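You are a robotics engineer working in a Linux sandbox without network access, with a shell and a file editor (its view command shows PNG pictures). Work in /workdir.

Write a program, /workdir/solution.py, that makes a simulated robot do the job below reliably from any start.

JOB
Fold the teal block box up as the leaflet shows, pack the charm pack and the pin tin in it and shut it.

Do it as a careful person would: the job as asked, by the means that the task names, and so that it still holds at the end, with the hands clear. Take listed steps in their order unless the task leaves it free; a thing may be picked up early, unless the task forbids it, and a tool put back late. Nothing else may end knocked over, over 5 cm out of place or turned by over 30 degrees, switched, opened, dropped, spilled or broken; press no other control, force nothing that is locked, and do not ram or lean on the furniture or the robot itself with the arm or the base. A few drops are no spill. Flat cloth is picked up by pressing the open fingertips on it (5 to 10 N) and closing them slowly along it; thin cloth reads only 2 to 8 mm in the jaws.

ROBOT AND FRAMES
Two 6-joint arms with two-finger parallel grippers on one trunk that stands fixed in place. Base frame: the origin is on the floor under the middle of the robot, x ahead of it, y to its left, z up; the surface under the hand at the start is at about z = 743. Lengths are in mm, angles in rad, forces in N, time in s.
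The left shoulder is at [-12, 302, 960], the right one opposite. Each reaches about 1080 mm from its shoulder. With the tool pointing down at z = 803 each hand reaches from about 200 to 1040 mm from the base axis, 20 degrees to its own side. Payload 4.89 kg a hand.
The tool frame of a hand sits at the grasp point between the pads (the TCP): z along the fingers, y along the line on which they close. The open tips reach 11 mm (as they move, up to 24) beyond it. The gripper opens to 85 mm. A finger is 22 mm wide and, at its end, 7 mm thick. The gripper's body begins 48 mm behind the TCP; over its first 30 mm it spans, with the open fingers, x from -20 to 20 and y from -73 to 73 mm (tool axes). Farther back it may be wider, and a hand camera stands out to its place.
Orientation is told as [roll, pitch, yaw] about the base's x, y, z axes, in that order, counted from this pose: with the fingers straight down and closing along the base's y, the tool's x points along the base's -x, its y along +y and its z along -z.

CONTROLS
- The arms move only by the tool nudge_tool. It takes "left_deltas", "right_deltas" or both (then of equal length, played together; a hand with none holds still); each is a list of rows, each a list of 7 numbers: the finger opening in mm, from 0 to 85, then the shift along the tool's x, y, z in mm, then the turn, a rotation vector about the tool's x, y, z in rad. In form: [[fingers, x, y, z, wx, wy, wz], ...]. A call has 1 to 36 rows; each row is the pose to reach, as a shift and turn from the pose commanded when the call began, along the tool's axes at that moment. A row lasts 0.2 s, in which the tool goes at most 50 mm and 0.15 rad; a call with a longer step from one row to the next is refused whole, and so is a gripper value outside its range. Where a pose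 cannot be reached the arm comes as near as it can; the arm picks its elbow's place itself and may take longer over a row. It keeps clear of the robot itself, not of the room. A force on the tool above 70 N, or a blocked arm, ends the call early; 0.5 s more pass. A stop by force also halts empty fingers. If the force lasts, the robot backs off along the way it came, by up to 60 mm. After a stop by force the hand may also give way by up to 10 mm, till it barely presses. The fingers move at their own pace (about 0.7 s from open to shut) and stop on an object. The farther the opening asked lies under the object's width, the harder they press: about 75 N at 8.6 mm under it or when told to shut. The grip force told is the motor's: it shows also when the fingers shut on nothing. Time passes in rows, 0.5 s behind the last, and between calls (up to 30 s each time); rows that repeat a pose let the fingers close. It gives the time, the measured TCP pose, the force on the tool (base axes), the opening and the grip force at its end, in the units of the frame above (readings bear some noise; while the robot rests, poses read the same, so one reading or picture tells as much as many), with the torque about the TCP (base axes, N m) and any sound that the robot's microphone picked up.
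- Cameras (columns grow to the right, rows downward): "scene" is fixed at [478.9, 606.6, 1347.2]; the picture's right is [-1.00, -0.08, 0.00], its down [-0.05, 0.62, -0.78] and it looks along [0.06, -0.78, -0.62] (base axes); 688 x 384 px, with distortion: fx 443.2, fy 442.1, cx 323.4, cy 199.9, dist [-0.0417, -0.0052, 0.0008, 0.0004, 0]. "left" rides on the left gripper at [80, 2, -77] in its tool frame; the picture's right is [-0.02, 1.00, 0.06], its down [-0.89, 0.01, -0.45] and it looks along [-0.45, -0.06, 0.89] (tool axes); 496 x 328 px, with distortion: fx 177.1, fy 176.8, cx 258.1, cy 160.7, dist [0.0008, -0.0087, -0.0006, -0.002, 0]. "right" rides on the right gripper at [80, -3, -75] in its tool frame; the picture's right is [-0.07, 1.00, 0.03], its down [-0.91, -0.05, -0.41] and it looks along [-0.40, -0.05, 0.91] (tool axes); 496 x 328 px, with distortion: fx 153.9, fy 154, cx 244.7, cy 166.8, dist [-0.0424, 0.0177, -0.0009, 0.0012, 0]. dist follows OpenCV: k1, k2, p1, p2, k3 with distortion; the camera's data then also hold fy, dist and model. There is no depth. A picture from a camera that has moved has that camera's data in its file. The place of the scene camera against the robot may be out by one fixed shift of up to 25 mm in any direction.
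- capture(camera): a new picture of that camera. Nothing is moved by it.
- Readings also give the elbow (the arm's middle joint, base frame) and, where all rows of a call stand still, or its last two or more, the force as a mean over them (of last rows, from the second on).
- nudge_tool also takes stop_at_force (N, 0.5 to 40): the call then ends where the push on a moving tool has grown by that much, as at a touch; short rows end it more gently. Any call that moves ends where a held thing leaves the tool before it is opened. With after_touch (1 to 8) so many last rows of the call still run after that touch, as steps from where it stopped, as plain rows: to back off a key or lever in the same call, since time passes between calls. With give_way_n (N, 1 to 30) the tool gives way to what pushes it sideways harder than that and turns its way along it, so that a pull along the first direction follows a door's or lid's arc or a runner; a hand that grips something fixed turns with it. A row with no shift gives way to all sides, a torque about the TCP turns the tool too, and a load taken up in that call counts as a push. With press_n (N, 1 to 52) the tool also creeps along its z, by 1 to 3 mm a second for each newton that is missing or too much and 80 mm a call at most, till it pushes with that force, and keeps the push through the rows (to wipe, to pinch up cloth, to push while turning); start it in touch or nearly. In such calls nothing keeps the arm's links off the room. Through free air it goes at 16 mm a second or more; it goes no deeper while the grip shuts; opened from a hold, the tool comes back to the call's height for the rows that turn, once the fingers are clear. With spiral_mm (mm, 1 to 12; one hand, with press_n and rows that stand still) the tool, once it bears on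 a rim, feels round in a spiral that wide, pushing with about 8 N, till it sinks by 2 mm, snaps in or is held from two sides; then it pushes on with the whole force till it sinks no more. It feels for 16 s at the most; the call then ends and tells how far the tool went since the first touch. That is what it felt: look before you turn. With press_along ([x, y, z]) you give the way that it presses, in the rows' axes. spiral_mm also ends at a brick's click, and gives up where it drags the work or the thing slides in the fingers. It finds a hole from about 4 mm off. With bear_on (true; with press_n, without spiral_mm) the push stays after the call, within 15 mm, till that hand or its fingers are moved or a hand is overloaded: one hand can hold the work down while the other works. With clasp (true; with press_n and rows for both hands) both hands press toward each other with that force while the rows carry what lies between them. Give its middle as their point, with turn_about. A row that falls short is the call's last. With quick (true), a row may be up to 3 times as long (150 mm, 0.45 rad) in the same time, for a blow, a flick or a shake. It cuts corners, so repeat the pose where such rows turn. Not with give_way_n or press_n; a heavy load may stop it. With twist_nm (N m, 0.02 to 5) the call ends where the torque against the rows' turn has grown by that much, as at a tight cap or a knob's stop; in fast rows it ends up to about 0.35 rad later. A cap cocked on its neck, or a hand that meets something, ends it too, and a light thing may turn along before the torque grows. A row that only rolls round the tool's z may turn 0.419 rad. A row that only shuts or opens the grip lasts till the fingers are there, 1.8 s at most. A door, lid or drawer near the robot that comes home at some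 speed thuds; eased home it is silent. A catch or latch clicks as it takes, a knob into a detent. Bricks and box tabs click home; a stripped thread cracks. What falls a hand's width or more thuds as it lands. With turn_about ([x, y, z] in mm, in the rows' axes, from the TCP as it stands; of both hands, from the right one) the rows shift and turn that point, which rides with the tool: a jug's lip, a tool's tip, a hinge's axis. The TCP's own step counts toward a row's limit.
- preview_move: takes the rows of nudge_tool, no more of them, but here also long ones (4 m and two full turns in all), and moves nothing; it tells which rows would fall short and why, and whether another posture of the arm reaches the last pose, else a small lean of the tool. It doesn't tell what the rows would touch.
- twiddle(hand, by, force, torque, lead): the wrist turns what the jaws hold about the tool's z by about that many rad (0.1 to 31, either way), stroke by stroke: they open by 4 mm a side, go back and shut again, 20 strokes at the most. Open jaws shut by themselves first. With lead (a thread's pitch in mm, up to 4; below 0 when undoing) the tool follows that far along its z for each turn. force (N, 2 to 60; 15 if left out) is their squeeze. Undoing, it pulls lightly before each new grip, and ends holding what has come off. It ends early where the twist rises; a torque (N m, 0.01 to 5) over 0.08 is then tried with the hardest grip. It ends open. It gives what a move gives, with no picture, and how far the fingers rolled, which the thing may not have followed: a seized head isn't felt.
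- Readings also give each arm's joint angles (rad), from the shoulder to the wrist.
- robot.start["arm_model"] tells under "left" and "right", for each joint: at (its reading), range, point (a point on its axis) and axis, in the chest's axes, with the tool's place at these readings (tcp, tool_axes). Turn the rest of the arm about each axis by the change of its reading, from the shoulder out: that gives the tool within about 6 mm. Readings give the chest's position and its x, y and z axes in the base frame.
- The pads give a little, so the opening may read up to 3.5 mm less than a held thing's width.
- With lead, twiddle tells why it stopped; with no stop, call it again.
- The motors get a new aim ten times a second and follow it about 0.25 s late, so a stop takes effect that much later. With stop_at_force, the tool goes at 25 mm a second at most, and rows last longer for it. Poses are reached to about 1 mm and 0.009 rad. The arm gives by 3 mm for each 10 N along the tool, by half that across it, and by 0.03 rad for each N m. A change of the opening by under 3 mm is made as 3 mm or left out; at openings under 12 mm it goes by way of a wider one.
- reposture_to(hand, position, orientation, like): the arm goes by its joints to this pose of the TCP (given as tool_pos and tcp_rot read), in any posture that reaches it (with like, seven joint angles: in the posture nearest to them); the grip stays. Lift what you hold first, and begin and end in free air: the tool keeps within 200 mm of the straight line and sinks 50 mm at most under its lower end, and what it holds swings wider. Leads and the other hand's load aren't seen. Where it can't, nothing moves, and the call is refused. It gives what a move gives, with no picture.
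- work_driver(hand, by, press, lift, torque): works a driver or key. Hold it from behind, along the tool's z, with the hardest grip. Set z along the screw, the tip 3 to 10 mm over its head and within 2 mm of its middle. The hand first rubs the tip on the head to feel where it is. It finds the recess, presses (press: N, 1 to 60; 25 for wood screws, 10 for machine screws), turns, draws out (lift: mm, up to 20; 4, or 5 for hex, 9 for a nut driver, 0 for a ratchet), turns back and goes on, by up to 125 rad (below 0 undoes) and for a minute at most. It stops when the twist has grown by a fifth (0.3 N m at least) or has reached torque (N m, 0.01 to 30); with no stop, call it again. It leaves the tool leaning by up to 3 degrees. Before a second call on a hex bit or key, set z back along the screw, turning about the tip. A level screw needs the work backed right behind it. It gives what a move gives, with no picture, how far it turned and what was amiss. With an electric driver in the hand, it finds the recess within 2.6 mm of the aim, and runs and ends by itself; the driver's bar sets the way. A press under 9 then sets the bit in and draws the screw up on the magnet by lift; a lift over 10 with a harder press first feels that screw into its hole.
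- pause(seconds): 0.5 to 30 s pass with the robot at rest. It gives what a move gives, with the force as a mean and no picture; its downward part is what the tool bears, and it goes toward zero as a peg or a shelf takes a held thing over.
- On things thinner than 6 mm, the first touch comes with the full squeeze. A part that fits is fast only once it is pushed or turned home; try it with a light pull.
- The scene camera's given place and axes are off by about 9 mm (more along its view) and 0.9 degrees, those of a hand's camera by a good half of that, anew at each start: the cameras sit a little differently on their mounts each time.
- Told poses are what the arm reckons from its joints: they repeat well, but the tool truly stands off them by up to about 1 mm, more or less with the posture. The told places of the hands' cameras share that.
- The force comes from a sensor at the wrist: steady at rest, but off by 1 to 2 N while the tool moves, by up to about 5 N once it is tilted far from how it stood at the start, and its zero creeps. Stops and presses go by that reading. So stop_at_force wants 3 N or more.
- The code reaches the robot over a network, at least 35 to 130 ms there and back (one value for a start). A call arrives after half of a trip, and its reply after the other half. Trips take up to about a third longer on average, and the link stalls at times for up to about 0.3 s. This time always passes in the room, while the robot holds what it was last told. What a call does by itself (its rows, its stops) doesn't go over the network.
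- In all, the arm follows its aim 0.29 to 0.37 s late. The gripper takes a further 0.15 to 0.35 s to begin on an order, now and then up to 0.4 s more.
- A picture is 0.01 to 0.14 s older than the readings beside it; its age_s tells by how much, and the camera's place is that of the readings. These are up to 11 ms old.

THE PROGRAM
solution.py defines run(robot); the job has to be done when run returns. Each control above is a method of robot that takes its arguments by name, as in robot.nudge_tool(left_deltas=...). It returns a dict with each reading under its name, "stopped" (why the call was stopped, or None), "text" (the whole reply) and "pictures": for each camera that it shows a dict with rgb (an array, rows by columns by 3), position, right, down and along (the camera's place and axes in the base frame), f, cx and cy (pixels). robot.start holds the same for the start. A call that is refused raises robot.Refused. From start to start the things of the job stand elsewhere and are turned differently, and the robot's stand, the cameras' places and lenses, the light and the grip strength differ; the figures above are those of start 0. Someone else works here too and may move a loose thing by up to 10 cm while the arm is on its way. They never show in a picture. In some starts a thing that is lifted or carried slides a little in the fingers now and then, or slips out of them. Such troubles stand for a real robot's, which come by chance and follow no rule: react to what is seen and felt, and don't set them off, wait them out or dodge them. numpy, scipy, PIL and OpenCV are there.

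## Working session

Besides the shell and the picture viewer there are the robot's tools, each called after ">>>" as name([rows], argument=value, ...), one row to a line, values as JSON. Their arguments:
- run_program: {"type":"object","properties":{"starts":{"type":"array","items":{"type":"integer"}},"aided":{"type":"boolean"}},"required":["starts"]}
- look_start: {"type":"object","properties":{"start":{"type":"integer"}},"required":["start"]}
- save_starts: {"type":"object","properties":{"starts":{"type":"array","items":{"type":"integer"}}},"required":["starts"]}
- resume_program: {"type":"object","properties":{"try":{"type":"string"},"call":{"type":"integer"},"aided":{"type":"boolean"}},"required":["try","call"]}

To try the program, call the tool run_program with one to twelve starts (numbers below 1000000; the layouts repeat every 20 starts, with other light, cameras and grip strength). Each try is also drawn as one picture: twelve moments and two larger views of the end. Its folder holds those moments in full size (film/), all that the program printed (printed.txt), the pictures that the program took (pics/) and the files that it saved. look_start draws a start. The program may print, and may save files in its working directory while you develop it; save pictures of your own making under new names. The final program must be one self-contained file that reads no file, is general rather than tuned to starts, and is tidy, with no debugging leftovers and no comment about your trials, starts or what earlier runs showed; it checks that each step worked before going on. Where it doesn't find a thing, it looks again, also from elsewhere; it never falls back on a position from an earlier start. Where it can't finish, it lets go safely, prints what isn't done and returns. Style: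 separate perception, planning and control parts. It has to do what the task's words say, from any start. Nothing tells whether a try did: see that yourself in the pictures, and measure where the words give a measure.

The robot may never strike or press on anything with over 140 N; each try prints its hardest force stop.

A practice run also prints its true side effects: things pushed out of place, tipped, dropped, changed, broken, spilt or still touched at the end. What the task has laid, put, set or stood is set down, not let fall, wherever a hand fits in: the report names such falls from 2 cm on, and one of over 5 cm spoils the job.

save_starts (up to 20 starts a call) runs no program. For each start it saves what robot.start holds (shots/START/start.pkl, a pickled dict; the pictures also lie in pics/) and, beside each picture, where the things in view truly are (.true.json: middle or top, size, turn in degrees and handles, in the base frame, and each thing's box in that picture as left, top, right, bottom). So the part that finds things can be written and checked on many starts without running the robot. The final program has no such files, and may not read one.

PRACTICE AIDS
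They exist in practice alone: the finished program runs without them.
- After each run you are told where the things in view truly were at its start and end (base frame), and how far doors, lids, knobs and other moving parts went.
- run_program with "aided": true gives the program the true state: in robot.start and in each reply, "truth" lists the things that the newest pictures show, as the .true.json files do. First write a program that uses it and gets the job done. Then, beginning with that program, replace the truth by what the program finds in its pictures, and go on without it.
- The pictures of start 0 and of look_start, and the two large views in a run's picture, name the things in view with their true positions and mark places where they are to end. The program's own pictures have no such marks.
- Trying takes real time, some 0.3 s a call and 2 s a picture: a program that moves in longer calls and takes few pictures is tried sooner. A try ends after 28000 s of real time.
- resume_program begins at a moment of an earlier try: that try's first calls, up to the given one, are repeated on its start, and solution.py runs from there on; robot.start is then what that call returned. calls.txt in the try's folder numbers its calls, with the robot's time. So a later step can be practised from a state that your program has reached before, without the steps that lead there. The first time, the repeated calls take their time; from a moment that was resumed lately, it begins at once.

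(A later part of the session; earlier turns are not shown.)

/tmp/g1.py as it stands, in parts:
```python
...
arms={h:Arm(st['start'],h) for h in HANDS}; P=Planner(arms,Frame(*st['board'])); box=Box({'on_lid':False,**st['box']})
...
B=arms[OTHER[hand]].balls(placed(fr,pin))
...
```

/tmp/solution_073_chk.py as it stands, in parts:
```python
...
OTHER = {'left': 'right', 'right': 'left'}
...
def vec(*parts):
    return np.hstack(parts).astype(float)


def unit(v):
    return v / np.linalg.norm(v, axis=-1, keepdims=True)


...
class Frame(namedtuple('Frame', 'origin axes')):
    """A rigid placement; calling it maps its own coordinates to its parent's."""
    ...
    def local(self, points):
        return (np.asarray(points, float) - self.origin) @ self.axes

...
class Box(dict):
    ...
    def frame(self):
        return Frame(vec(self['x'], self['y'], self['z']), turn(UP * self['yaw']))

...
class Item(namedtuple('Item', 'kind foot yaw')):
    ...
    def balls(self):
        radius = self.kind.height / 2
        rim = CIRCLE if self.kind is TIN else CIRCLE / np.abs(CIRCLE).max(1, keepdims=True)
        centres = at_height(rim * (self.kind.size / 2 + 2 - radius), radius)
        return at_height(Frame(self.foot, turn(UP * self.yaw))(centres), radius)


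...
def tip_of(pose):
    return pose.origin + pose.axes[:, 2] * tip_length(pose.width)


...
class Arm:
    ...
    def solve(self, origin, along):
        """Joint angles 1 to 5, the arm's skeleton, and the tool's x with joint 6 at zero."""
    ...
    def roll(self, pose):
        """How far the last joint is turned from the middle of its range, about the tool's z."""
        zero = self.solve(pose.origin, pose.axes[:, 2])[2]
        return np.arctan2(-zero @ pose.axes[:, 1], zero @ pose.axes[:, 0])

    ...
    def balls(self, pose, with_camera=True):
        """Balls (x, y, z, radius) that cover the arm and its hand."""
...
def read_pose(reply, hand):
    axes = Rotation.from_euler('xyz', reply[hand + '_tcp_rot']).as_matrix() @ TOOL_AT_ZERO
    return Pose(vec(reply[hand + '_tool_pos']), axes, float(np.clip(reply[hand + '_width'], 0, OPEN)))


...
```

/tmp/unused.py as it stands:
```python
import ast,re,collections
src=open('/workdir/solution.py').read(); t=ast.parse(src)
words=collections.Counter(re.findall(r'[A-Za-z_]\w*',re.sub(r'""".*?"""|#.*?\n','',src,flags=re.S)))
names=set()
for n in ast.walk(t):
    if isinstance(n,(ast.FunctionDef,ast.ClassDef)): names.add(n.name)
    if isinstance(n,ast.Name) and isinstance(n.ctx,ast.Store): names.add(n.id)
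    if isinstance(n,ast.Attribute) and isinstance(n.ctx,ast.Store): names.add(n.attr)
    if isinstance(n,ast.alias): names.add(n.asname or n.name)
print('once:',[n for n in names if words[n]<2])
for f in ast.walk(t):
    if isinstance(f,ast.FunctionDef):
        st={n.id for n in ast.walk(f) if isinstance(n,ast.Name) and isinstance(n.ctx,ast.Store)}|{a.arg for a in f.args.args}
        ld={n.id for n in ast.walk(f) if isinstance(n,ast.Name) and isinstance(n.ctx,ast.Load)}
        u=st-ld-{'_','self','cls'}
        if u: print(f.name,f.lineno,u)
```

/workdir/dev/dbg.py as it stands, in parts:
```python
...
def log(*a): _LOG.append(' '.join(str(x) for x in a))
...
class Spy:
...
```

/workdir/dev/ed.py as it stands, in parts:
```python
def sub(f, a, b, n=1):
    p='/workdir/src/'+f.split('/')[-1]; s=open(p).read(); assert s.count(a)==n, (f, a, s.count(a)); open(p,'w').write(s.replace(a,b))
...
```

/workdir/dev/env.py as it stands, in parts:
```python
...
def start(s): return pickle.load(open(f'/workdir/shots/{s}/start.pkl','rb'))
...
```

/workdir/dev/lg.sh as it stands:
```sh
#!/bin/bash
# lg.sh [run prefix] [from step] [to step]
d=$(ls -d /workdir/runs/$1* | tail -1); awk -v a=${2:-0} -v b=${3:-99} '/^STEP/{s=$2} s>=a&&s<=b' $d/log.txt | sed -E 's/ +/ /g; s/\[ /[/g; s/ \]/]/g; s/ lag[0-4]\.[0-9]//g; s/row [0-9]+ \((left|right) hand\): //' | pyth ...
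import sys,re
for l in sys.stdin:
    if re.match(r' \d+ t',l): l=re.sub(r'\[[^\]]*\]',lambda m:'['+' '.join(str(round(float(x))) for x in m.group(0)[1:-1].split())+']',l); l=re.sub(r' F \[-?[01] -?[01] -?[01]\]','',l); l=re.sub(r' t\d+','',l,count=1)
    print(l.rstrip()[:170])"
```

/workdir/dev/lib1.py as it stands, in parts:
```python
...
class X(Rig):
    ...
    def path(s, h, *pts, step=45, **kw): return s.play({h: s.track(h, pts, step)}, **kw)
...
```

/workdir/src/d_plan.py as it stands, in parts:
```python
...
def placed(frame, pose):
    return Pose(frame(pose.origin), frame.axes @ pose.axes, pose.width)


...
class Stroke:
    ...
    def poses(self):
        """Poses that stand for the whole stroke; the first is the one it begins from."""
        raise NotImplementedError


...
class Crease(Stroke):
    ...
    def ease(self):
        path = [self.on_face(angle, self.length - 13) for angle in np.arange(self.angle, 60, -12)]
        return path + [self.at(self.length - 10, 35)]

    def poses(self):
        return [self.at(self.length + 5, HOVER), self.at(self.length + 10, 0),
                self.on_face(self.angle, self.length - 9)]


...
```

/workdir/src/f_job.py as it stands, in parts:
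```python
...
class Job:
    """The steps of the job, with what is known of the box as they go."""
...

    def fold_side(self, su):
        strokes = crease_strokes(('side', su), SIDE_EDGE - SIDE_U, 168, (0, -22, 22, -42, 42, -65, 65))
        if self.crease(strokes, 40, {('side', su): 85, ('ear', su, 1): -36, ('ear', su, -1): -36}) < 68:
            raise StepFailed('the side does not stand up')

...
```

```bash
cd /workdir; bash dev/lg.sh 078 3 3 | cut -c1-150; for r in 061_start307:1 070_start511:10; do bash dev/lg.sh ${r%:*} ${r#*:} ${r#*:} | grep -B3 -m1 "passed" | cut -c1-130; done
```

```text
STEP 3 fold in the left back ear call 88
 89 r4 [-31 -36 103] lag17.8 ls=94 lbe=-42 lfe=-42 rs=88 rbe=-39 rfe=-39
 90 l26 [-164 127 109] w49.9/50 g0
 91 r8 [1 -15 106]
 match 0.90 cpu 0.2
 OBS 94 err [2.3 -0.2 -0.4] 0.3
 95 r5 [0 -14 10]
 96 r4 [0 -14 4] lag5.2 F [-10 1 42]
 97 r4 [0 -14 4] F [-2 2 42]
 98 l2 [-165 127 73] w49.9/50 g0
 other [0.5 -14.4 4.3] [-2.3 1.6 42.6]
 99 l2 [-168 127 39] w49.9/50 g0
 other [0.5 -14.4 4.3] [-2.4 2. 43.]
 100 l3 [-108 132 33] w49.9/50 g0 lbe=17
 other [0.5 -14.4 4.3] [-2.3 1.6 41.9]
 101 l1 [-92 126 32] F [-7 10 3] w49.9/50 g0 bw=-5 l=4 ls=107 lbe=21
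 other [0.6 -14.2 5.7] [-2.6 1.3 45.2]
 102 l1 [-84 113 31] lag5.0 F [-9 11 4] w50.7/50 g0 fw=3 bw=-10 l=8 ls=118 tilt2
 other [0.6 -14.6 7.] [-2.9 0.5 47.1]
 103 l1 [-73 98 32] w51.1/50 g0 fw=1 bw=0 l=-1 ls=86 lbe=5 the force on the tool passed its limit at 75 N (the reading
FAILED stopped in the force on the tool passed its limit at 75 N (the readings are from after the stop); the commanded pose is now the measured one
 104 l3 [-73 98 109] w50.3/50 g0
 105 r4 [1 -15 109]
 match 0.78 cpu 0.4
 OBS 108 err [-3.7 0. -0.4] -0.8 ls 90/86 lbe 10/5 lfe -35/-42 rfe -46/-39
END err [-3.7 0. -0.4] -0.8 ls 90/86 lbe 10/5 lfe -35/-42 rfe -46/-39
 26 r2 [-140 1 0] F [-6 0 4]
 27 r1 [-140 0 0] F [-12 1 3]
 28 r1 [-139 0 0] F [-14 2 3]
 29 r2 [-135 -1 7] lag29.8 ls=11 the force on the tool passed its limit at 70 N (the readings
 251 r5 [1 176 10] tilt3
 252 r4 [1 176 6] lag5.3 F [-4 -9 35] tilt5
 253 r4 [1 176 6] F [-2 -4 44] tilt5
 254 l5 [134 215 14] lag6.5 tilt5 the force on the tool passed its limit at 70 N (the readings
```

```bash
cd /workdir; cat > /tmp/sides.py <<'E'
import glob,re,pickle
out={}
for d in sorted(glob.glob('runs/0[4-7]*')):
    try: t=open(d+'/log.txt').read()
    except: continue
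    m=re.search(r'STEP 1 .*?STEP 3',t,re.S)
    if not m: continue
    s=m.group(0); g=lambda k:(re.findall(r' '+k+r'=(-?\d+)',s) or ['?'])[-1]
    e=re.search(r'STEP 3.*?(STEP 7|\Z)',t,re.S).group(0)
    out[d.split('start')[1]]='%s/%s%s%s'%(g('ls'),g('rs'),'*'*s.count('FAILED'),'!'*e.count('FAILED'))
print(' '.join(k+':'+v for k,v in out.items()))
E
python3 /tmp/sides.py; sed -n 78,89p src/f_job.py
```

```text
0:89/88 8:87/88 9:88/88 7:89/89 12:89/88 16:88/88 201:89/88 203:88/89 204:89/88 205:89/88 209:89/88 210:89/89 219:87/87 206:88/88 207:89/88 213:89/89 211:89/88 214:87/87 215:89/88* 217:89/89!! 300:88/88 301:88/88 302:88/88 303:89/89 304:89/89 305:88/87 306:88/88 307:88/89 308:87/88 312:89/88 316:89/89!! 318:88/88 309:87/87 310:89/89 311:89/89 313:89/88 314:88/88 315:88/89* 317:89/88 319:89/88 400:89/88 403:88/88 406:89/89 407:88/88 408:88/88 410:89/90 412:89/88 415:89/89 416:88/88 419:88/87 504:88/88 511:89/88 607:88/87 608:87/87 616:88/87 600:94/88*! 619:88/88
        return height

    def observe(self, expected=None):
        """Updates the box from new pictures. It should have the expected angles now, but may have others."""
        views = self.rig.views()
        self.box = self.box.changed(expected or {})
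        fit = track_box(views, self.box, self.rig.mounts, self.doubts)
        if fit.match < 0.45:
            raise StepFailed('the box does not look as it should')
        self.box = fit.box
        return views
```

```bash
cd /workdir; cat > /tmp/sides2.py <<'E'
import glob,re,collections
C=collections.Counter(); F=collections.Counter()
for d in sorted(glob.glob('runs/0[5-7]*')):
    try: t=open(d+'/log.txt').read()
    except: continue
    if 'STEP 1 ' not in t: continue
    for k in (3,4,5,6):
        m=re.search(r'STEP %d fold in the (\w)'%k,t)
        if m: C[int(re.findall(r' '+m[1]+r's=(-?\d+)',t[:m.start()])[-1])]+=1
    if int(d[5:8])>=60:
        s=0
        for l in t.split('\n'):
            if l.startswith('STEP'): s=l.split()[1]
            if l.startswith('FAILED'): F[d[5:].replace('_start',' '),s,l[7:60]]+=1
print(sorted(C.items())); [print(k,v) for k,v in F.items()]
E
python3 /tmp/sides2.py
```

```text
[(87, 25), (88, 107), (89, 132), (90, 19), (92, 1), (94, 1)]
('060 303', '12', 'the pin tin keeps moving') 3
('060 304', '12', 'stopped in row 6 (right hand): the held thing left th') 1
('060 305', '7', 'the tabs do not click home') 1
('060 307', '14', 'the lid does not stay down') 1
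('060 308', '3', 'the ear still stands out') 3
('060 316', '6', 'the ear still stands out') 2
('061 307', '1', 'stopped in row 2 (left hand): the force on the tool p') 1
('061 307', '1', 'the edge of the card does not come up') 1
('061 307', '7', 'no hand can reach it') 3
('061 311', '7', 'a move was refused: row 1 steps farther than a row ca') 1
('061 315', '1', 'the edge of the card does not come up') 1
('061 315', '14', 'the lid has not come over') 1
('061 317', '12', 'the pin tin is not in the fingers') 1
('061 317', '13', 'stopped in row 8 (right hand): the held thing left th') 1
('061 317', '13', 'the fingers do not get down beside the pin tin') 1
('061 317', '13', 'the pin tin keeps moving') 1
('068 307', '12', 'the pin tin is not in the fingers') 1
('070 504', '7', 'the tabs do not click home') 3
('070 511', '10', 'stopped in row 5 (left hand): the force on the tool p') 1
('070 511', '10', 'the wing does not stand up') 1
('074 607', '7', 'the tabs do not click home') 1
('074 607', '7', 'no hand can reach it') 4
('077 600', '1', 'stopped in row 2 (left hand): the force on the tool p') 1
('077 600', '3', 'stopped in row 13 (right hand): the force on the tool') 1
```

```bash
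cd /workdir; python3 - <<'E'
import sys; sys.path.insert(0,'dev')
from ed import sub
sub('src/f_job.py','''    def fold_side(self, su):
''','''    def fold_side(self, su):
        if self.box['side', su] >= 68:
            return    # creased anew, it would lean inward, and its ears would catch on the walls
''')
E
cat > dev/x1.py <<'E'
_n=Spy.nudge_tool
def _nn(s,**k):
    r=_n(s,**k); j=s.job
    if j.pinning: log('      pin',j.box.frame().local(tip_of(read_pose(r,j.pinning))),vec(r[j.pinning+'_force'])@j.box.frame().axes, vec(r[j.pinning+'_wrist_torque'])*10, vec(r[OTHER[j.pinning]+'_wrist_torque'])*10)
    return r
Spy.nudge_tool=_nn
_mv=Job.move
def _m(self,hand,poses,step=40.):
    if len(poses)!=12: return _mv(self,hand,poses,step)
    for p in poses[:4]:
        _mv(self,hand,[p],step)
    _mv(self,hand,poses[4:],step)
Job.move=_m
ATTEMPTS=1
E
python3 dev/build.py last=1 from=077_start600:1 extra=x1.py
```

```text
resume 077_start600 call 16
```

>>> resume_program(try="077_start600", call=16, aided=true)

```text
start 600: the program ran to its end; ended at 56 s after 26 calls; force stops 1, the hardest at 70 N; side effects: none; picture: runs/079_start600/film.png
truly, at the start (base frame, mm): teal block box middle [526.0, -116.0, 753.0], turned 12.0 degrees; charm pack middle [606.0, -469.0, 762.0], turned 94.0 degrees; teal block box inside top [526.0, -115.0, 755.0], turned 12.0 degrees; pin tin middle [431.0, -453.0, 764.0], turned 31.0 degrees; teal block box left side middle [420.0, -139.0, 753.0], turned to 0.0 degrees (shut 90.0, open 0.0); purple-edged project board middle [527.0, -112.0, 747.0], turned -97.0 degrees; teal block box back wall middle [503.0, -5.0, 753.0], turned to -0.0 degrees (shut 90.0, open 0.0); teal block box left back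 ear middle [397.0, -29.0, 753.0], turned to 0.0 degrees (shut 90.0, open 0.0); teal block box left front ear middle [444.0, -249.0, 753.0], turned to -0.0 degrees (shut 90.0, open 0.0); teal block box front wall middle [550.0, -227.0, 753.0], turned to -0.0 degrees (shut 90.0, open 0.0); teal block box right side middle [632.0, -94.0, 753.0], turned to -0.0 degrees (shut 90.0, open 0.0); teal block box right back ear middle [608.0, 16.0, 753.0], turned to 0.0 degrees (shut 90.0, open 0.0); teal block box lid middle [480.0, 100.0, 753.0], turned to -0.0 degrees (shut 90.0, open 0.0); teal block box left lid wing middle [384.0, 83.0, 753.0], turned to 0.0 degrees (shut 90.0, open 0.0); teal block box wall top middle [556.0, -256.0, 753.0], turned to -0.0 degrees (shut 90.0, open 0.0); teal block box inner wall middle [562.0, -285.0, 753.0], turned to -0.0 degrees (shut 90.0, open 0.0)
truly, at the end (base frame, mm): teal block box middle [548.0, -110.0, 753.0], turned 14.0 degrees; charm pack middle [606.0, -469.0, 762.0], turned 94.0 degrees; teal block box inside top [547.0, -108.0, 755.0], turned 14.0 degrees; pin tin middle [431.0, -453.0, 764.0], turned 31.0 degrees; teal block box left side middle [470.0, -130.0, 780.0], turned to 91.5 degrees (shut 90.0, open 0.0); purple-edged project board middle [527.0, -112.0, 747.0], turned -97.0 degrees; teal block box left back ear middle [425.0, -32.0, 780.0], turned to -40.1 degrees (shut 90.0, open 0.0); teal block box left front ear middle [477.0, -237.0, 780.0], turned to -40.0 degrees (shut 90.0, open 0.0); teal block box right side middle [653.0, -83.0, 753.0], turned to 0.1 degrees (shut 90.0, open 0.0); teal block box back wall middle [520.0, 0.0, 753.0], turned to -0.0 degrees (shut 90.0, open 0.0); teal block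 box front wall middle [576.0, -220.0, 753.0], turned to 0.1 degrees (shut 90.0, open 0.0); teal block box right back ear middle [625.0, 26.0, 753.0], turned to 0.3 degrees (shut 90.0, open 0.0); teal block box right front ear middle [680.0, -192.0, 753.0], turned to 0.0 degrees (shut 90.0, open 0.0); teal block box wall top middle [583.0, -249.0, 753.0], turned to -0.0 degrees (shut 90.0, open 0.0); teal block box inner wall middle [590.0, -277.0, 753.0], turned to -0.0 degrees (shut 90.0, open 0.0); teal block box lid middle [493.0, 104.0, 753.0], turned to 0.1 degrees (shut 90.0, open 0.0)
truly, parts that move: teal block box left side turns from 90 (shut) to 0 (open) degrees: 0 at the start, 0 to 162.1 on the way, 91.5 at the end; teal block box back wall turns from 90 (shut) to 0 (open) degrees: -0 at the start, -0 to 0.1 on the way, -0 at the end; teal block box left back ear turns from 90 (shut) to 0 (open) degrees: 0 at the start, -78.8 to 0 on the way, -40.1 at the end; teal block box left front ear turns from 90 (shut) to 0 (open) degrees: -0 at the start, -78.8 to -0 on the way, -40 at the end; teal block box front wall turns from 90 (shut) to 0 (open) degrees: -0 at the start, -0 to 0.2 on the way, 0.1 at the end; teal block box right side turns from 90 (shut) to 0 (open) degrees: -0 at the start, -0 to 0.1 on the way, 0.1 at the end; teal block box right back ear turns from 90 (shut) to 0 (open) degrees: 0 at the start, 0 to 0.3 on the way, 0.3 at the end; teal block box lid turns from 90 (shut) to 0 (open) degrees: -0 at the start, -0 to 0.1 on the way, 0.1 at the end
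step 1 failed: stopped in row 1 (left hand): the force on the tool passed its limit at 70 N (the readings are from 
GAVE UP fold up the left side
t=56 calls=42 real=55
```

```bash
cd /workdir; bash dev/lg.sh 079 1 1 | cut -c1-150 | tail -21
```

```text
 pin [31. 0.1 7.1] [-2.7 2.2 43.2] [-0.8 -0.2 0.2] [-1.2 2.7 0.3]
 31 r2 [-126 -1 34] F [-14 0 6] ls=41
 pin [31.1 0.1 7.1] [-2.2 2.2 43.2] [-0.9 -0.5 0.2] [-0.9 1.9 -0.1]
 32 r6 [-152 -1 3] ls=16
 pin [31.1 0. 7.1] [-3.8 2.4 44.] [-0.8 0.1 0.3] [-0.2 -0.1 -0.1]
 33 r3 [-145 -1 3] F [-6 -1 1]
 pin [31.2 0.1 7.1] [-3.3 2.6 43.9] [-0.9 -0.1 0.3] [-0.7 -0.1 -0.5]
 34 r1 [-146 0 3] F [-14 -2 3]
 pin [31.3 0. 7.1] [-2.6 2.2 43.5] [-0.6 -0.2 0.1] [-0.9 1. -1.]
 35 r17 [-48 0 22] lag10.8 F [-16 -1 28] ls=150 lbe=-36 lfe=-36
 pin [31.6 0.1 7.] [-1.6 1.7 43.1] [-0.8 -0.5 0.] [-1.2 3.3 -0.1]
 36 r4 [-44 0 15] F [-12 -3 37] ls=162 lbe=-79 lfe=-79
 pin [31.7 0.1 7.] [-0.8 1.6 42.3] [-1. -0.5 0.1] [-1.1 1.3 -0.3]
 37 r1 [-44 0 17] lag6.7 F [-6 0 10] ls=160 lbe=-76 lfe=-76 the force on the tool passed its limit at 70 N (the readings
 pin [32.6 0.1 7.9] [-2.5 3.6 5.] [-0.4 -0.1 0.3] [-1.1 0.3 0.2]
FAILED stopped in the force on the tool passed its limit at 70 N (the readings are from after the stop); the commanded pose is now the measured one
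 38 l4 [32 0 109] lbe=-74 lfe=-74
 39 r4 [-44 0 108] ls=92 lbe=-40 lfe=-40
 match 0.98 cpu 0.4
 OBS 42 err [-0.6 -0.3 -0.4] 0.1
END err [-0.6 -0.3 -0.4] 0.1
```

```bash
cd /workdir; cat >> /tmp/g1.py <<'E'
if step==1:
    print('----')
    p=s.ease()[0]; A=arms[hand].balls(placed(fr,p)); d=cdist(A[:,:3],B[:,:3])-A[:,3:]-B[:,3]
    for k in np.argsort(d.ravel())[:14]:
        i,j=np.unravel_index(k,d.shape); print('%.0f'%d[i,j],i,Frame(*placed(fr,p)[:2]).local(A[i,:3]).round(),A[i,3],j,Frame(*placed(fr,pin)[:2]).local(B[j,:3]).round(),B[j,3],'dir',(unit(B[j,:3]-A[i,:3])*10).round())
    for h,q in((hand,p),(OTHER[hand],pin)):
        q=placed(fr,q); print(h,np.degrees(arms[h].solve(q.origin,q.axes[:,2])[0]),np.degrees(arms[h].roll(q)))
    print(np.degrees(arms[hand].limits).T)
E
python3 /tmp/g1.py runs/077_start600 1 | sed -n '/----/,$p'; grep -h "^ *37 t" runs/079_start600/log.txt; sed -n 41p dev/dbg.py | cut -c150-400
```

```text
----
19 4 [  0.  44. -58.] 20.0 14 [ -42.  -12. -101.] 26.0 dir [5. 5. 7.]
22 4 [  0.  44. -58.] 20.0 13 [  0. -14. -52.] 22.0 dir [ 7.  7. -3.]
23 4 [  0.  44. -58.] 20.0 16 [  0.  -0. -90.] 40.0 dir [8. 6. 2.]
23 16 [  0.   0. -90.] 40.0 14 [ -42.  -12. -101.] 26.0 dir [9. 5. 1.]
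24 4 [  0.  44. -58.] 20.0 11 [ -0. -32. -38.] 19.0 dir [ 4.  8. -5.]
25 17 [   0.    0. -125.] 40.0 14 [ -42.  -12. -101.] 26.0 dir [ 9.  5. -2.]
26 3 [ -0.  32. -38.] 19.0 10 [  0. -16. -21.] 18.0 dir [ 7.  6. -4.]
26 3 [ -0.  32. -38.] 19.0 11 [ -0. -32. -38.] 19.0 dir [ 6.  8. -2.]
27 4 [  0.  44. -58.] 20.0 6 [ -42.   12. -101.] 26.0 dir [7. 2. 6.]
27 4 [  0.  44. -58.] 20.0 10 [  0. -16. -21.] 18.0 dir [ 5.  5. -7.]
29 4 [  0.  44. -58.] 20.0 12 [ -0. -44. -58.] 20.0 dir [ 3.  9. -2.]
31 3 [ -0.  32. -38.] 19.0 13 [  0. -14. -52.] 22.0 dir [8. 7. 0.]
31 4 [  0.  44. -58.] 20.0 5 [ -0.  14. -52.] 22.0 dir [ 9.  4. -2.]
33 61 [   0.    0. -157.] 44.0 14 [ -42.  -12. -101.] 26.0 dir [ 8.  4. -5.]
right [ 19.8  23.3 121.6 145.   90. ] 97.81007284534012
left [ 26.3  45.1  85.8 126.5  62.6] 101.30267238903025
[[-170.  -95.    2.  -66. -170. -175.]
 [ 170.  112.  164.  273.  170.  175.]]
   37 t53 r1 [-44.2  -0.2  16.8] lag6.7 F [-6.  -0.5  9.9] ls=160 lbe=-76 lfe=-76   row 1 (left hand): the force on the tool passed its limit at 70 N (the readings
```

```bash
cd /workdir; sed -i 's/for angle in np.arange(self.angle, 60, -12)\]/for angle in np.arange(self.angle - 12, 60, -12)]/' src/d_plan.py; python3 dev/build.py final; python3 /tmp/unused.py; diff /tmp/solution_073.py solution.py | grep -c '^[<>]'; awk 'length>120' solution.py | wc -l; cp solution.py /tmp/solution_080.py; cp -r src /tmp/src_080; cat /tmp/ins.py
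```

```text
once: ['run', '__call__']
lever 660 {'pin'}
25
0
import glob,json,re,numpy as np,cv2,sys
C={501:(590,-59,751),502:(619,20,746),504:(758,-3,741),505:(754,-14,753),507:(710,217,746),508:(671,207,756),509:(448,-37,744),511:(515,157,746),513:(737,112,754),514:(421,-69,759),517:(720,66,756),518:(416,-9,743)}
out=[]
for s,c0 in C.items():
    js=sorted(glob.glob(f'runs/069_start{s}/pics/*scene.json')); row=[]
    for j in (js[-3],js[-1]):
        c=json.load(open(j)); q=(np.array(c0)+(0,0,25)-c['position'])@np.array([c['right'],c['down'],c['along']]).T
        r=int(150*c['f']/q[2]); im=cv2.getRectSubPix(cv2.imread(j[:-5]+'.png'),(2*r,2*r),(c['f']*q[0]/q[2]+c['cx'],c['f']*q[1]/q[2]+c['cy']))
        row.append(cv2.resize(im,(170,170),interpolation=cv2.INTER_CUBIC))
    im=np.hstack(row); cv2.putText(im,str(s),(2,14),0,.5,(0,0,255),2); out.append(im)
cv2.imwrite('/tmp/ins.png',np.vstack([np.hstack(out[i:i+3]) for i in range(0,12,3)]))
```

>>> run_program(starts=[700,701,702,705,707,709,713,714,717,718])

```text
start 700: the program ran to its end; ended at 560 s after 356 calls; force stops 0; side effects: none; picture: runs/080_start700/film.png
truly, at the start (base frame, mm): teal block box middle [526.0, -116.0, 753.0], turned 12.0 degrees; charm pack middle [606.0, -469.0, 762.0], turned 94.0 degrees; teal block box inside top [526.0, -115.0, 755.0], turned 12.0 degrees; pin tin middle [431.0, -453.0, 764.0], turned 31.0 degrees; teal block box right back ear middle [608.0, 16.0, 753.0], turned to 0.0 degrees (shut 90.0, open 0.0); teal block box back wall middle [503.0, -5.0, 753.0], turned to -0.0 degrees (shut 90.0, open 0.0); teal block box right side middle [632.0, -94.0, 753.0], turned to -0.0 degrees (shut 90.0, open 0.0); teal block box right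 lid wing middle [575.0, 124.0, 753.0], turned to 0.0 degrees (shut 90.0, open 0.0); teal block box lid middle [480.0, 100.0, 753.0], turned to -0.0 degrees (shut 90.0, open 0.0); purple-edged project board middle [527.0, -112.0, 747.0], turned -97.0 degrees; teal block box left back ear middle [397.0, -29.0, 753.0], turned to 0.0 degrees (shut 90.0, open 0.0); teal block box left lid wing middle [384.0, 83.0, 753.0], turned to 0.0 degrees (shut 90.0, open 0.0); teal block box left side middle [420.0, -139.0, 753.0], turned to 0.0 degrees (shut 90.0, open 0.0); teal block box right front ear middle [655.0, -204.0, 753.0], turned to -0.0 degrees (shut 90.0, open 0.0); teal block box lid flap middle [459.0, 201.0, 753.0], turned to 0.0 degrees (shut 90.0, open 0.0); teal block box front wall middle [550.0, -227.0, 753.0], turned to -0.0 degrees (shut 90.0, open 0.0)
truly, at the end (base frame, mm): teal block box wall top middle [540.0, -204.0, 806.0], turned to 93.4 degrees (shut 90.0, open 0.0); teal block box back wall middle [507.0, -36.0, 780.0], turned to 87.8 degrees (shut 90.0, open 0.0); teal block box front wall middle [540.0, -207.0, 780.0], turned to 89.5 degrees (shut 90.0, open 0.0); teal block box inner wall middle [539.0, -200.0, 780.0], turned to 85.8 degrees (shut 90.0, open 0.0); teal block box lid flap middle [538.0, -196.0, 778.0], turned to 85.2 degrees (shut 90.0, open 0.0); teal block box lid middle [523.0, -115.0, 803.0], turned to 94.5 degrees (shut 90.0, open 0.0); teal block box left side middle [444.0, -137.0, 780.0], turned to 89.9 degrees (shut 90.0, open 0.0); teal block box left lid wing middle [449.0, -132.0, 782.0], turned to 95.4 degrees (shut 90.0, open 0.0); teal block box right side middle [604.0, -107.0, 780.0], turned to 89.8 degrees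 (shut 90.0, open 0.0); purple-edged project board middle [528.0, -112.0, 747.0], turned -97.0 degrees; block box leaflet middle [862.0, -128.0, 875.0], turned -100.0 degrees
truly, parts that move: teal block box right back ear turns from 90 (shut) to 0 (open) degrees: 0 at the start, -78.9 to 167.7 on the way, 90 at the end; teal block box back wall turns from 90 (shut) to 0 (open) degrees: -0 at the start, -0.3 to 90.5 on the way, 87.8 at the end; teal block box right side turns from 90 (shut) to 0 (open) degrees: -0 at the start, -0 to 162 on the way, 89.8 at the end; teal block box right lid wing turns from 90 (shut) to 0 (open) degrees: 0 at the start, 0 to 172 on the way, 96.2 at the end; teal block box lid turns from 90 (shut) to 0 (open) degrees: -0 at the start, -1.7 to 94.6 on the way, 94.5 at the end; teal block box left back ear turns from 90 (shut) to 0 (open) degrees: 0 at the start, -78.9 to 167.8 on the way, 89.5 at the end; teal block box left lid wing turns from 90 (shut) to 0 (open) degrees: 0 at the start, -0.1 to 172 on the way, 95.4 at the end; teal block box left side turns from 90 (shut) to 0 (open) degrees: 0 at the start, 0 to 162.1 on the way, 89.9 at the end
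The box is folded, packed and shut.

start 701: the program ran to its end; ended at 535 s after 350 calls; force stops 0; side effects: none; picture: runs/080_start701/film.png
truly, at the start (base frame, mm): teal block box middle [586.0, -56.0, 751.0], turned 7.0 degrees; charm pack middle [749.0, -337.0, 761.0], turned 18.0 degrees; teal block box inside top [586.0, -54.0, 753.0], turned 7.0 degrees; pin tin middle [604.0, -345.0, 761.0], turned -138.0 degrees; teal block box back wall middle [573.0, 57.0, 751.0], turned to -0.0 degrees (shut 90.0, open 0.0); teal block box left back ear middle [465.0, 43.0, 751.0], turned to 0.0 degrees (shut 90.0, open 0.0); purple-edged project board middle [636.0, 1.0, 745.0], turned -86.0 degrees; teal block box lid middle [560.0, 164.0, 751.0], turned to 0.0 degrees (shut 90.0, open 0.0); teal block box right back ear middle [680.0, 69.0, 751.0], turned to 0.0 degrees (shut 90.0, open 0.0); teal block box left lid wing middle [462.0, 156.0, 751.0], turned to 0.0 degrees (shut 90.0, open 0.0); teal block box left side middle [478.0, -69.0, 751.0], turned to -0.0 degrees (shut 90.0, open 0.0); teal block box right lid wing middle [656.0, 179.0, 751.0], turned to 0.0 degrees (shut 90.0, open 0.0); teal block box right side middle [693.0, -43.0, 751.0], turned to -0.0 degrees (shut 90.0, open 0.0); teal block box lid flap middle [547.0, 267.0, 751.0], turned to 0.0 degrees (shut 90.0, open 0.0); teal block box front wall middle [599.0, -168.0, 751.0], turned to -0.0 degrees (shut 90.0, open 0.0); teal block box inner wall middle [606.0, -227.0, 751.0], turned to 0.0 degrees (shut 90.0, open 0.0)
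truly, at the end (base frame, mm): teal block box middle [589.0, -60.0, 751.0], turned 6.0 degrees; teal block box inside top [589.0, -59.0, 753.0], turned 6.0 degrees; teal block box wall top middle [598.0, -143.0, 804.0], turned to 93.5 degrees (shut 90.0, open 0.0); teal block box back wall middle [579.0, 27.0, 778.0], turned to 87.8 degrees (shut 90.0, open 0.0); teal block box front wall middle [599.0, -147.0, 778.0], turned to 89.5 degrees (shut 90.0, open 0.0); teal block box left front ear middle [547.0, -149.0, 778.0], turned to 89.6 degrees (shut 90.0, open 0.0); teal block box inner wall middle [598.0, -139.0, 778.0], turned to 85.8 degrees (shut 90.0, open 0.0); teal block box left back ear middle [528.0, 17.0, 778.0], turned to 89.5 degrees (shut 90.0, open 0.0); teal block box lid flap middle [597.0, -135.0, 776.0], turned to 85.3 degrees (shut 90.0, open 0.0); teal block box lid middle [588.0, -53.0, 801.0], turned to 94.5 degrees (shut 90.0, open 0.0); purple-edged project board middle [638.0, 1.0, 745.0], turned -86.0 degrees; teal block box left lid wing middle [515.0, -64.0, 780.0], turned to 96.6 degrees (shut 90.0, open 0.0); teal block box left side middle [508.0, -69.0, 778.0], turned to 89.9 degrees (shut 90.0, open 0.0); teal block box right side middle [670.0, -51.0, 778.0], turned to 89.9 degrees (shut 90.0, open 0.0); block box leaflet middle [945.0, 17.0, 874.0], turned -87.0 degrees
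truly, parts that move: teal block box back wall turns from 90 (shut) to 0 (open) degrees: -0 at the start, -0.7 to 90.5 on the way, 87.8 at the end; teal block box left back ear turns from 90 (shut) to 0 (open) degrees: 0 at the start, -78.9 to 167.8 on the way, 89.5 at the end; teal block box lid turns from 90 (shut) to 0 (open) degrees: 0 at the start, -1.7 to 94.5 on the way, 94.5 at the end; teal block box right back ear turns from 90 (shut) to 0 (open) degrees: 0 at the start, -78.9 to 167.6 on the way, 90.1 at the end; teal block box left lid wing turns from 90 (shut) to 0 (open) degrees: 0 at the start, -0.1 to 172 on the way, 96.6 at the end; teal block box left side turns from 90 (shut) to 0 (open) degrees: -0 at the start, -0 to 162.1 on the way, 89.9 at the end; teal block box right lid wing turns from 90 (shut) to 0 (open) degrees: 0 at the start, 0 to 172 on the way, 96.7 at the end; teal block box right side turns from 90 (shut) to 0 (open) degrees: -0 at the start, -0 to 161.8 on the way, 89.9 at the end
The box is folded, packed and shut.

start 702: the program ran to its end; ended at 533 s after 352 calls; force stops 0; side effects: none; picture: runs/080_start702/film.png
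truly, at the start (base frame, mm): teal block box middle [627.0, 39.0, 746.0], turned 6.0 degrees; charm pack middle [602.0, -243.0, 754.0], turned -57.0 degrees; teal block box inside top [627.0, 41.0, 748.0], turned 6.0 degrees; pin tin middle [761.0, -264.0, 756.0], turned 27.0 degrees; teal block box left back ear middle [507.0, 139.0, 746.0], turned to 0.0 degrees (shut 90.0, open 0.0); teal block box back wall middle [614.0, 152.0, 746.0], turned to -0.0 degrees (shut 90.0, open 0.0); teal block box left side middle [520.0, 27.0, 746.0], turned to -0.0 degrees (shut 90.0, open 0.0); purple-edged project board middle [629.0, 41.0, 740.0], turned -85.0 degrees; teal block box left lid wing middle [505.0, 252.0, 746.0], turned to 0.0 degrees (shut 90.0, open 0.0); teal block box lid middle [602.0, 259.0, 746.0], turned to 0.0 degrees (shut 90.0, open 0.0); teal block box right back ear middle [722.0, 163.0, 746.0], turned to 0.0 degrees (shut 90.0, open 0.0); teal block box right side middle [735.0, 52.0, 746.0], turned to -0.0 degrees (shut 90.0, open 0.0); teal block box left front ear middle [532.0, -84.0, 746.0], turned to -0.0 degrees (shut 90.0, open 0.0); teal block box right lid wing middle [699.0, 274.0, 746.0], turned to 0.0 degrees (shut 90.0, open 0.0); teal block box front wall middle [640.0, -73.0, 746.0], turned to -0.0 degrees (shut 90.0, open 0.0); teal block box lid flap middle [591.0, 362.0, 746.0], turned to 0.0 degrees (shut 90.0, open 0.0)
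truly, at the end (base frame, mm): teal block box middle [624.0, 36.0, 746.0], turned 5.0 degrees; teal block box wall top middle [632.0, -47.0, 799.0], turned to 93.4 degrees (shut 90.0, open 0.0); teal block box front wall middle [632.0, -51.0, 773.0], turned to 89.5 degrees (shut 90.0, open 0.0); teal block box back wall middle [616.0, 123.0, 773.0], turned to 87.8 degrees (shut 90.0, open 0.0); teal block box left front ear middle [580.0, -52.0, 773.0], turned to 89.6 degrees (shut 90.0, open 0.0); teal block box inner wall middle [632.0, -43.0, 773.0], turned to 85.8 degrees (shut 90.0, open 0.0); teal block box left back ear middle [564.0, 114.0, 773.0], turned to 89.5 degrees (shut 90.0, open 0.0); teal block box lid flap middle [631.0, -39.0, 771.0], turned to 85.2 degrees (shut 90.0, open 0.0); teal block box lid middle [624.0, 43.0, 796.0], turned to 94.5 degrees (shut 90.0, open 0.0); teal block box left lid wing middle [549.0, 33.0, 775.0], turned to 96.5 degrees (shut 90.0, open 0.0); teal block box left side middle [543.0, 28.0, 773.0], turned to 89.7 degrees (shut 90.0, open 0.0); teal block box right side middle [705.0, 44.0, 773.0], turned to 89.7 degrees (shut 90.0, open 0.0); purple-edged project board middle [631.0, 42.0, 740.0], turned -85.0 degrees; block box leaflet middle [921.0, 97.0, 868.0], turned -86.0 degrees
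truly, parts that move: teal block box left back ear turns from 90 (shut) to 0 (open) degrees: 0 at the start, -78.9 to 166.6 on the way, 89.5 at the end; teal block box back wall turns from 90 (shut) to 0 (open) degrees: -0 at the start, -0.3 to 90.5 on the way, 87.8 at the end; teal block box left side turns from 90 (shut) to 0 (open) degrees: -0 at the start, -0 to 162.1 on the way, 89.7 at the end; teal block box left lid wing turns from 90 (shut) to 0 (open) degrees: 0 at the start, 0 to 172 on the way, 96.5 at the end; teal block box lid turns from 90 (shut) to 0 (open) degrees: 0 at the start, -1.8 to 94.5 on the way, 94.5 at the end; teal block box right back ear turns from 90 (shut) to 0 (open) degrees: 0 at the start, -78.9 to 167.3 on the way, 90 at the end; teal block box right side turns from 90 (shut) to 0 (open) degrees: -0 at the start, -0 to 161.8 on the way, 89.7 at the end; teal block box left front ear turns from 90 (shut) to 0 (open) degrees: -0 at the start, -78.9 to 169.7 on the way, 89.6 at the end
The box is folded, packed and shut.

start 705: the program ran to its end; ended at 546 s after 355 calls; force stops 0; side effects: none; picture: runs/080_start705/film.png
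truly, at the start (base frame, mm): teal block box middle [739.0, -8.0, 753.0], turned 6.0 degrees; charm pack middle [753.0, -314.0, 761.0], turned 137.0 degrees; teal block box inside top [738.0, -6.0, 754.0], turned 6.0 degrees; pin tin middle [672.0, -268.0, 763.0], turned 172.0 degrees; teal block box left lid wing middle [619.0, 206.0, 753.0], turned to 0.0 degrees (shut 90.0, open 0.0); teal block box left back ear middle [620.0, 94.0, 753.0], turned to 0.0 degrees (shut 90.0, open 0.0); teal block box lid middle [716.0, 213.0, 753.0], turned to 0.0 degrees (shut 90.0, open 0.0); teal block box back wall middle [727.0, 105.0, 753.0], turned to -0.0 degrees (shut 90.0, open 0.0); teal block box inner wall middle [756.0, -179.0, 753.0], turned to -0.0 degrees (shut 90.0, open 0.0); teal block box left side middle [631.0, -18.0, 753.0], turned to -0.0 degrees (shut 90.0, open 0.0); teal block box lid flap middle [706.0, 315.0, 753.0], turned to 0.0 degrees (shut 90.0, open 0.0); teal block box wall top middle [753.0, -150.0, 753.0], turned to -0.0 degrees (shut 90.0, open 0.0); teal block box left front ear middle [642.0, -130.0, 753.0], turned to -0.0 degrees (shut 90.0, open 0.0); teal block box front wall middle [750.0, -120.0, 753.0], turned to -0.0 degrees (shut 90.0, open 0.0); purple-edged project board middle [736.0, -5.0, 747.0], turned -85.0 degrees; teal block box right lid wing middle [813.0, 226.0, 753.0], turned to 0.0 degrees (shut 90.0, open 0.0)
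truly, at the end (base frame, mm): teal block box middle [747.0, -26.0, 753.0], turned -4.0 degrees; teal block box inside top [747.0, -24.0, 754.0], turned -4.0 degrees; teal block box wall top middle [740.0, -109.0, 806.0], turned to 94.0 degrees (shut 90.0, open 0.0); teal block box left back ear middle [700.0, 60.0, 779.0], turned to 92.3 degrees (shut 90.0, open 0.0); teal block box front wall middle [740.0, -113.0, 779.0], turned to 89.5 degrees (shut 90.0, open 0.0); teal block box back wall middle [753.0, 61.0, 779.0], turned to 88.0 degrees (shut 90.0, open 0.0); teal block box inner wall middle [741.0, -105.0, 779.0], turned to 85.2 degrees (shut 90.0, open 0.0); teal block box lid flap middle [741.0, -101.0, 777.0], turned to 85.5 degrees (shut 90.0, open 0.0); teal block box lid middle [747.0, -19.0, 802.0], turned to 94.3 degrees (shut 90.0, open 0.0); teal block box left lid wing middle [673.0, -16.0, 782.0], turned to 96.9 degrees (shut 90.0, open 0.0); teal block box left side middle [665.0, -20.0, 779.0], turned to 89.8 degrees (shut 90.0, open 0.0); purple-edged project board middle [739.0, -5.0, 747.0], turned -85.0 degrees; teal block box right side middle [828.0, -32.0, 779.0], turned to 89.7 degrees (shut 90.0, open 0.0); block box leaflet middle [1084.0, 14.0, 875.0], turned -97.0 degrees
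truly, parts that move: teal block box left lid wing turns from 90 (shut) to 0 (open) degrees: 0 at the start, 0 to 172 on the way, 96.9 at the end; teal block box left back ear turns from 90 (shut) to 0 (open) degrees: 0 at the start, -78.8 to 168.7 on the way, 92.3 at the end; teal block box lid turns from 90 (shut) to 0 (open) degrees: 0 at the start, -1.5 to 94.4 on the way, 94.3 at the end; teal block box back wall turns from 90 (shut) to 0 (open) degrees: -0 at the start, -0.1 to 90.5 on the way, 88 at the end; teal block box inner wall turns from 90 (shut) to 0 (open) degrees: -0 at the start, -0 to 109.1 on the way, 85.2 at the end; teal block box left side turns from 90 (shut) to 0 (open) degrees: -0 at the start, -0 to 162.2 on the way, 89.8 at the end; teal block box lid flap turns from 90 (shut) to 0 (open) degrees: 0 at the start, 0 to 109.4 on the way, 85.5 at the end; teal block box wall top turns from 90 (shut) to 0 (open) degrees: -0 at the start, -0.2 to 94.3 on the way, 94 at the end
The box is folded, packed and shut.

start 707: the program ran to its end; ended at 559 s after 352 calls; force stops 0; side effects: none; picture: runs/080_start707/film.png
truly, at the start (base frame, mm): teal block box middle [703.0, 215.0, 745.0], turned 55.0 degrees; charm pack middle [824.0, -142.0, 754.0], turned -31.0 degrees; teal block box inside top [702.0, 216.0, 746.0], turned 55.0 degrees; pin tin middle [969.0, 2.0, 756.0], turned 8.0 degrees; teal block box right back ear middle [672.0, 368.0, 745.0], turned to 0.0 degrees (shut 90.0, open 0.0); teal block box right side middle [765.0, 304.0, 745.0], turned to -0.0 degrees (shut 90.0, open 0.0); teal block box back wall middle [610.0, 279.0, 745.0], turned to -0.0 degrees (shut 90.0, open 0.0); teal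 block box right lid wing middle [574.0, 423.0, 745.0], turned to 0.0 degrees (shut 90.0, open 0.0); purple-edged project board middle [700.0, 218.0, 739.0], turned -51.0 degrees; block box leaflet middle [970.0, 429.0, 867.0], turned -46.0 degrees; teal block box lid middle [521.0, 341.0, 745.0], turned to 0.0 degrees (shut 90.0, open 0.0); teal block box right front ear middle [857.0, 239.0, 745.0], turned to -0.0 degrees (shut 90.0, open 0.0); teal block box front wall middle [796.0, 150.0, 745.0], turned to -0.0 degrees (shut 90.0, open 0.0); teal block box left back ear middle [549.0, 190.0, 745.0], turned to 0.0 degrees (shut 90.0, open 0.0); teal block box left side middle [641.0, 126.0, 745.0], turned to -0.0 degrees (shut 90.0, open 0.0); teal block box wall top middle [821.0, 133.0, 745.0], turned to -0.0 degrees (shut 90.0, open 0.0)
truly, at the end (base frame, mm): teal block box inside top [710.0, 219.0, 746.0], turned 54.0 degrees; teal block box wall top middle [779.0, 169.0, 798.0], turned to 83.3 degrees (shut 90.0, open 0.0); teal block box back wall middle [641.0, 269.0, 771.0], turned to 88.3 degrees (shut 90.0, open 0.0); teal block box front wall middle [782.0, 167.0, 771.0], turned to 89.5 degrees (shut 90.0, open 0.0); teal block box inner wall middle [776.0, 171.0, 772.0], turned to 95.9 degrees (shut 90.0, open 0.0); teal block box lid flap middle [773.0, 174.0, 769.0], turned to 85.9 degrees (shut 90.0, open 0.0); teal block box lid middle [706.0, 222.0, 794.0], turned to 94.0 degrees (shut 90.0, open 0.0); teal block box left side middle [664.0, 152.0, 771.0], turned to 89.6 degrees (shut 90.0, open 0.0); teal block box left lid wing middle [665.0, 160.0, 774.0], turned to 96.9 degrees (shut 90.0, open 0.0); teal block box right side middle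 [759.0, 284.0, 771.0], turned to 89.6 degrees (shut 90.0, open 0.0); purple-edged project board middle [703.0, 219.0, 739.0], turned -52.0 degrees; block box leaflet middle [970.0, 429.0, 867.0], turned -46.0 degrees
truly, parts that move: teal block box right back ear turns from 90 (shut) to 0 (open) degrees: 0 at the start, -78.9 to 166.8 on the way, 89.5 at the end; teal block box right side turns from 90 (shut) to 0 (open) degrees: -0 at the start, -0 to 161.9 on the way, 89.6 at the end; teal block box back wall turns from 90 (shut) to 0 (open) degrees: -0 at the start, -1.2 to 90.5 on the way, 88.3 at the end; teal block box right lid wing turns from 90 (shut) to 0 (open) degrees: 0 at the start, 0 to 172 on the way, 96.8 at the end; teal block box lid turns from 90 (shut) to 0 (open) degrees: 0 at the start, -2.5 to 94 on the way, 94 at the end; teal block box right front ear turns from 90 (shut) to 0 (open) degrees: -0 at the start, -78.9 to 166 on the way, 89.6 at the end; teal block box front wall turns from 90 (shut) to 0 (open) degrees: -0 at the start, -0 to 90 on the way, 89.5 at the end; teal block box left back ear turns from 90 (shut) to 0 (open) degrees: 0 at the start, -78.9 to 167.4 on the way, 90 at the end
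The box is folded, packed and shut.

start 709: the program ran to its end; ended at 562 s after 361 calls; force stops 0; side effects: none; picture: runs/080_start709/film.png
truly, at the start (base frame, mm): teal block box middle [453.0, -28.0, 744.0], turned 19.0 degrees; charm pack middle [459.0, -380.0, 753.0], turned 66.0 degrees; teal block box inside top [453.0, -27.0, 746.0], turned 19.0 degrees; pin tin middle [341.0, -381.0, 755.0], turned 85.0 degrees; teal block box right side middle [556.0, 6.0, 744.0], turned to -0.0 degrees (shut 90.0, open 0.0); teal block box right front ear middle [592.0, -100.0, 744.0], turned to -0.0 degrees (shut 90.0, open 0.0); purple-edged project board middle [455.0, -23.0, 738.0], turned -90.0 degrees; teal block box right back ear middle [519.0, 113.0, 744.0], turned to 0.0 degrees (shut 90.0, open 0.0); block box leaflet middle [779.0, -117.0, 866.0], turned -95.0 degrees; teal block box front wall middle [489.0, -136.0, 744.0], turned to -0.0 degrees (shut 90.0, open 0.0); teal block box wall top middle [499.0, -164.0, 744.0], turned to -0.0 degrees (shut 90.0, open 0.0); teal block box back wall middle [417.0, 79.0, 744.0], turned to -0.0 degrees (shut 90.0, open 0.0); teal block box inner wall middle [508.0, -192.0, 744.0], turned to -0.0 degrees (shut 90.0, open 0.0); teal block box left side middle [351.0, -63.0, 744.0], turned to -0.0 degrees (shut 90.0, open 0.0); teal block box left front ear middle [387.0, -170.0, 744.0], turned to -0.0 degrees (shut 90.0, open 0.0); teal block box right lid wing middle [474.0, 216.0, 744.0], turned to 0.0 degrees (shut 90.0, open 0.0)
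truly, at the end (base frame, mm): teal block box wall top middle [476.0, -118.0, 797.0], turned to 93.5 degrees (shut 90.0, open 0.0); teal block box back wall middle [426.0, 46.0, 771.0], turned to 87.8 degrees (shut 90.0, open 0.0); teal block box front wall middle [477.0, -121.0, 771.0], turned to 89.5 degrees (shut 90.0, open 0.0); teal block box inner wall middle [475.0, -114.0, 771.0], turned to 85.7 degrees (shut 90.0, open 0.0); teal block box lid flap middle [473.0, -110.0, 769.0], turned to 85.2 degrees (shut 90.0, open 0.0); teal block box lid middle [449.0, -31.0, 794.0], turned to 94.5 degrees (shut 90.0, open 0.0); teal block box left side middle [373.0, -62.0, 771.0], turned to 89.8 degrees (shut 90.0, open 0.0); teal block box left lid wing middle [379.0, -56.0, 773.0], turned to 96.4 degrees (shut 90.0, open 0.0); teal block box right side middle [529.0, -14.0, 771.0], turned to 89.7 degrees (shut 90.0, open 0.0); purple-edged project board middle [456.0, -23.0, 738.0], turned -90.0 degrees; block box leaflet middle [779.0, -117.0, 866.0], turned -95.0 degrees
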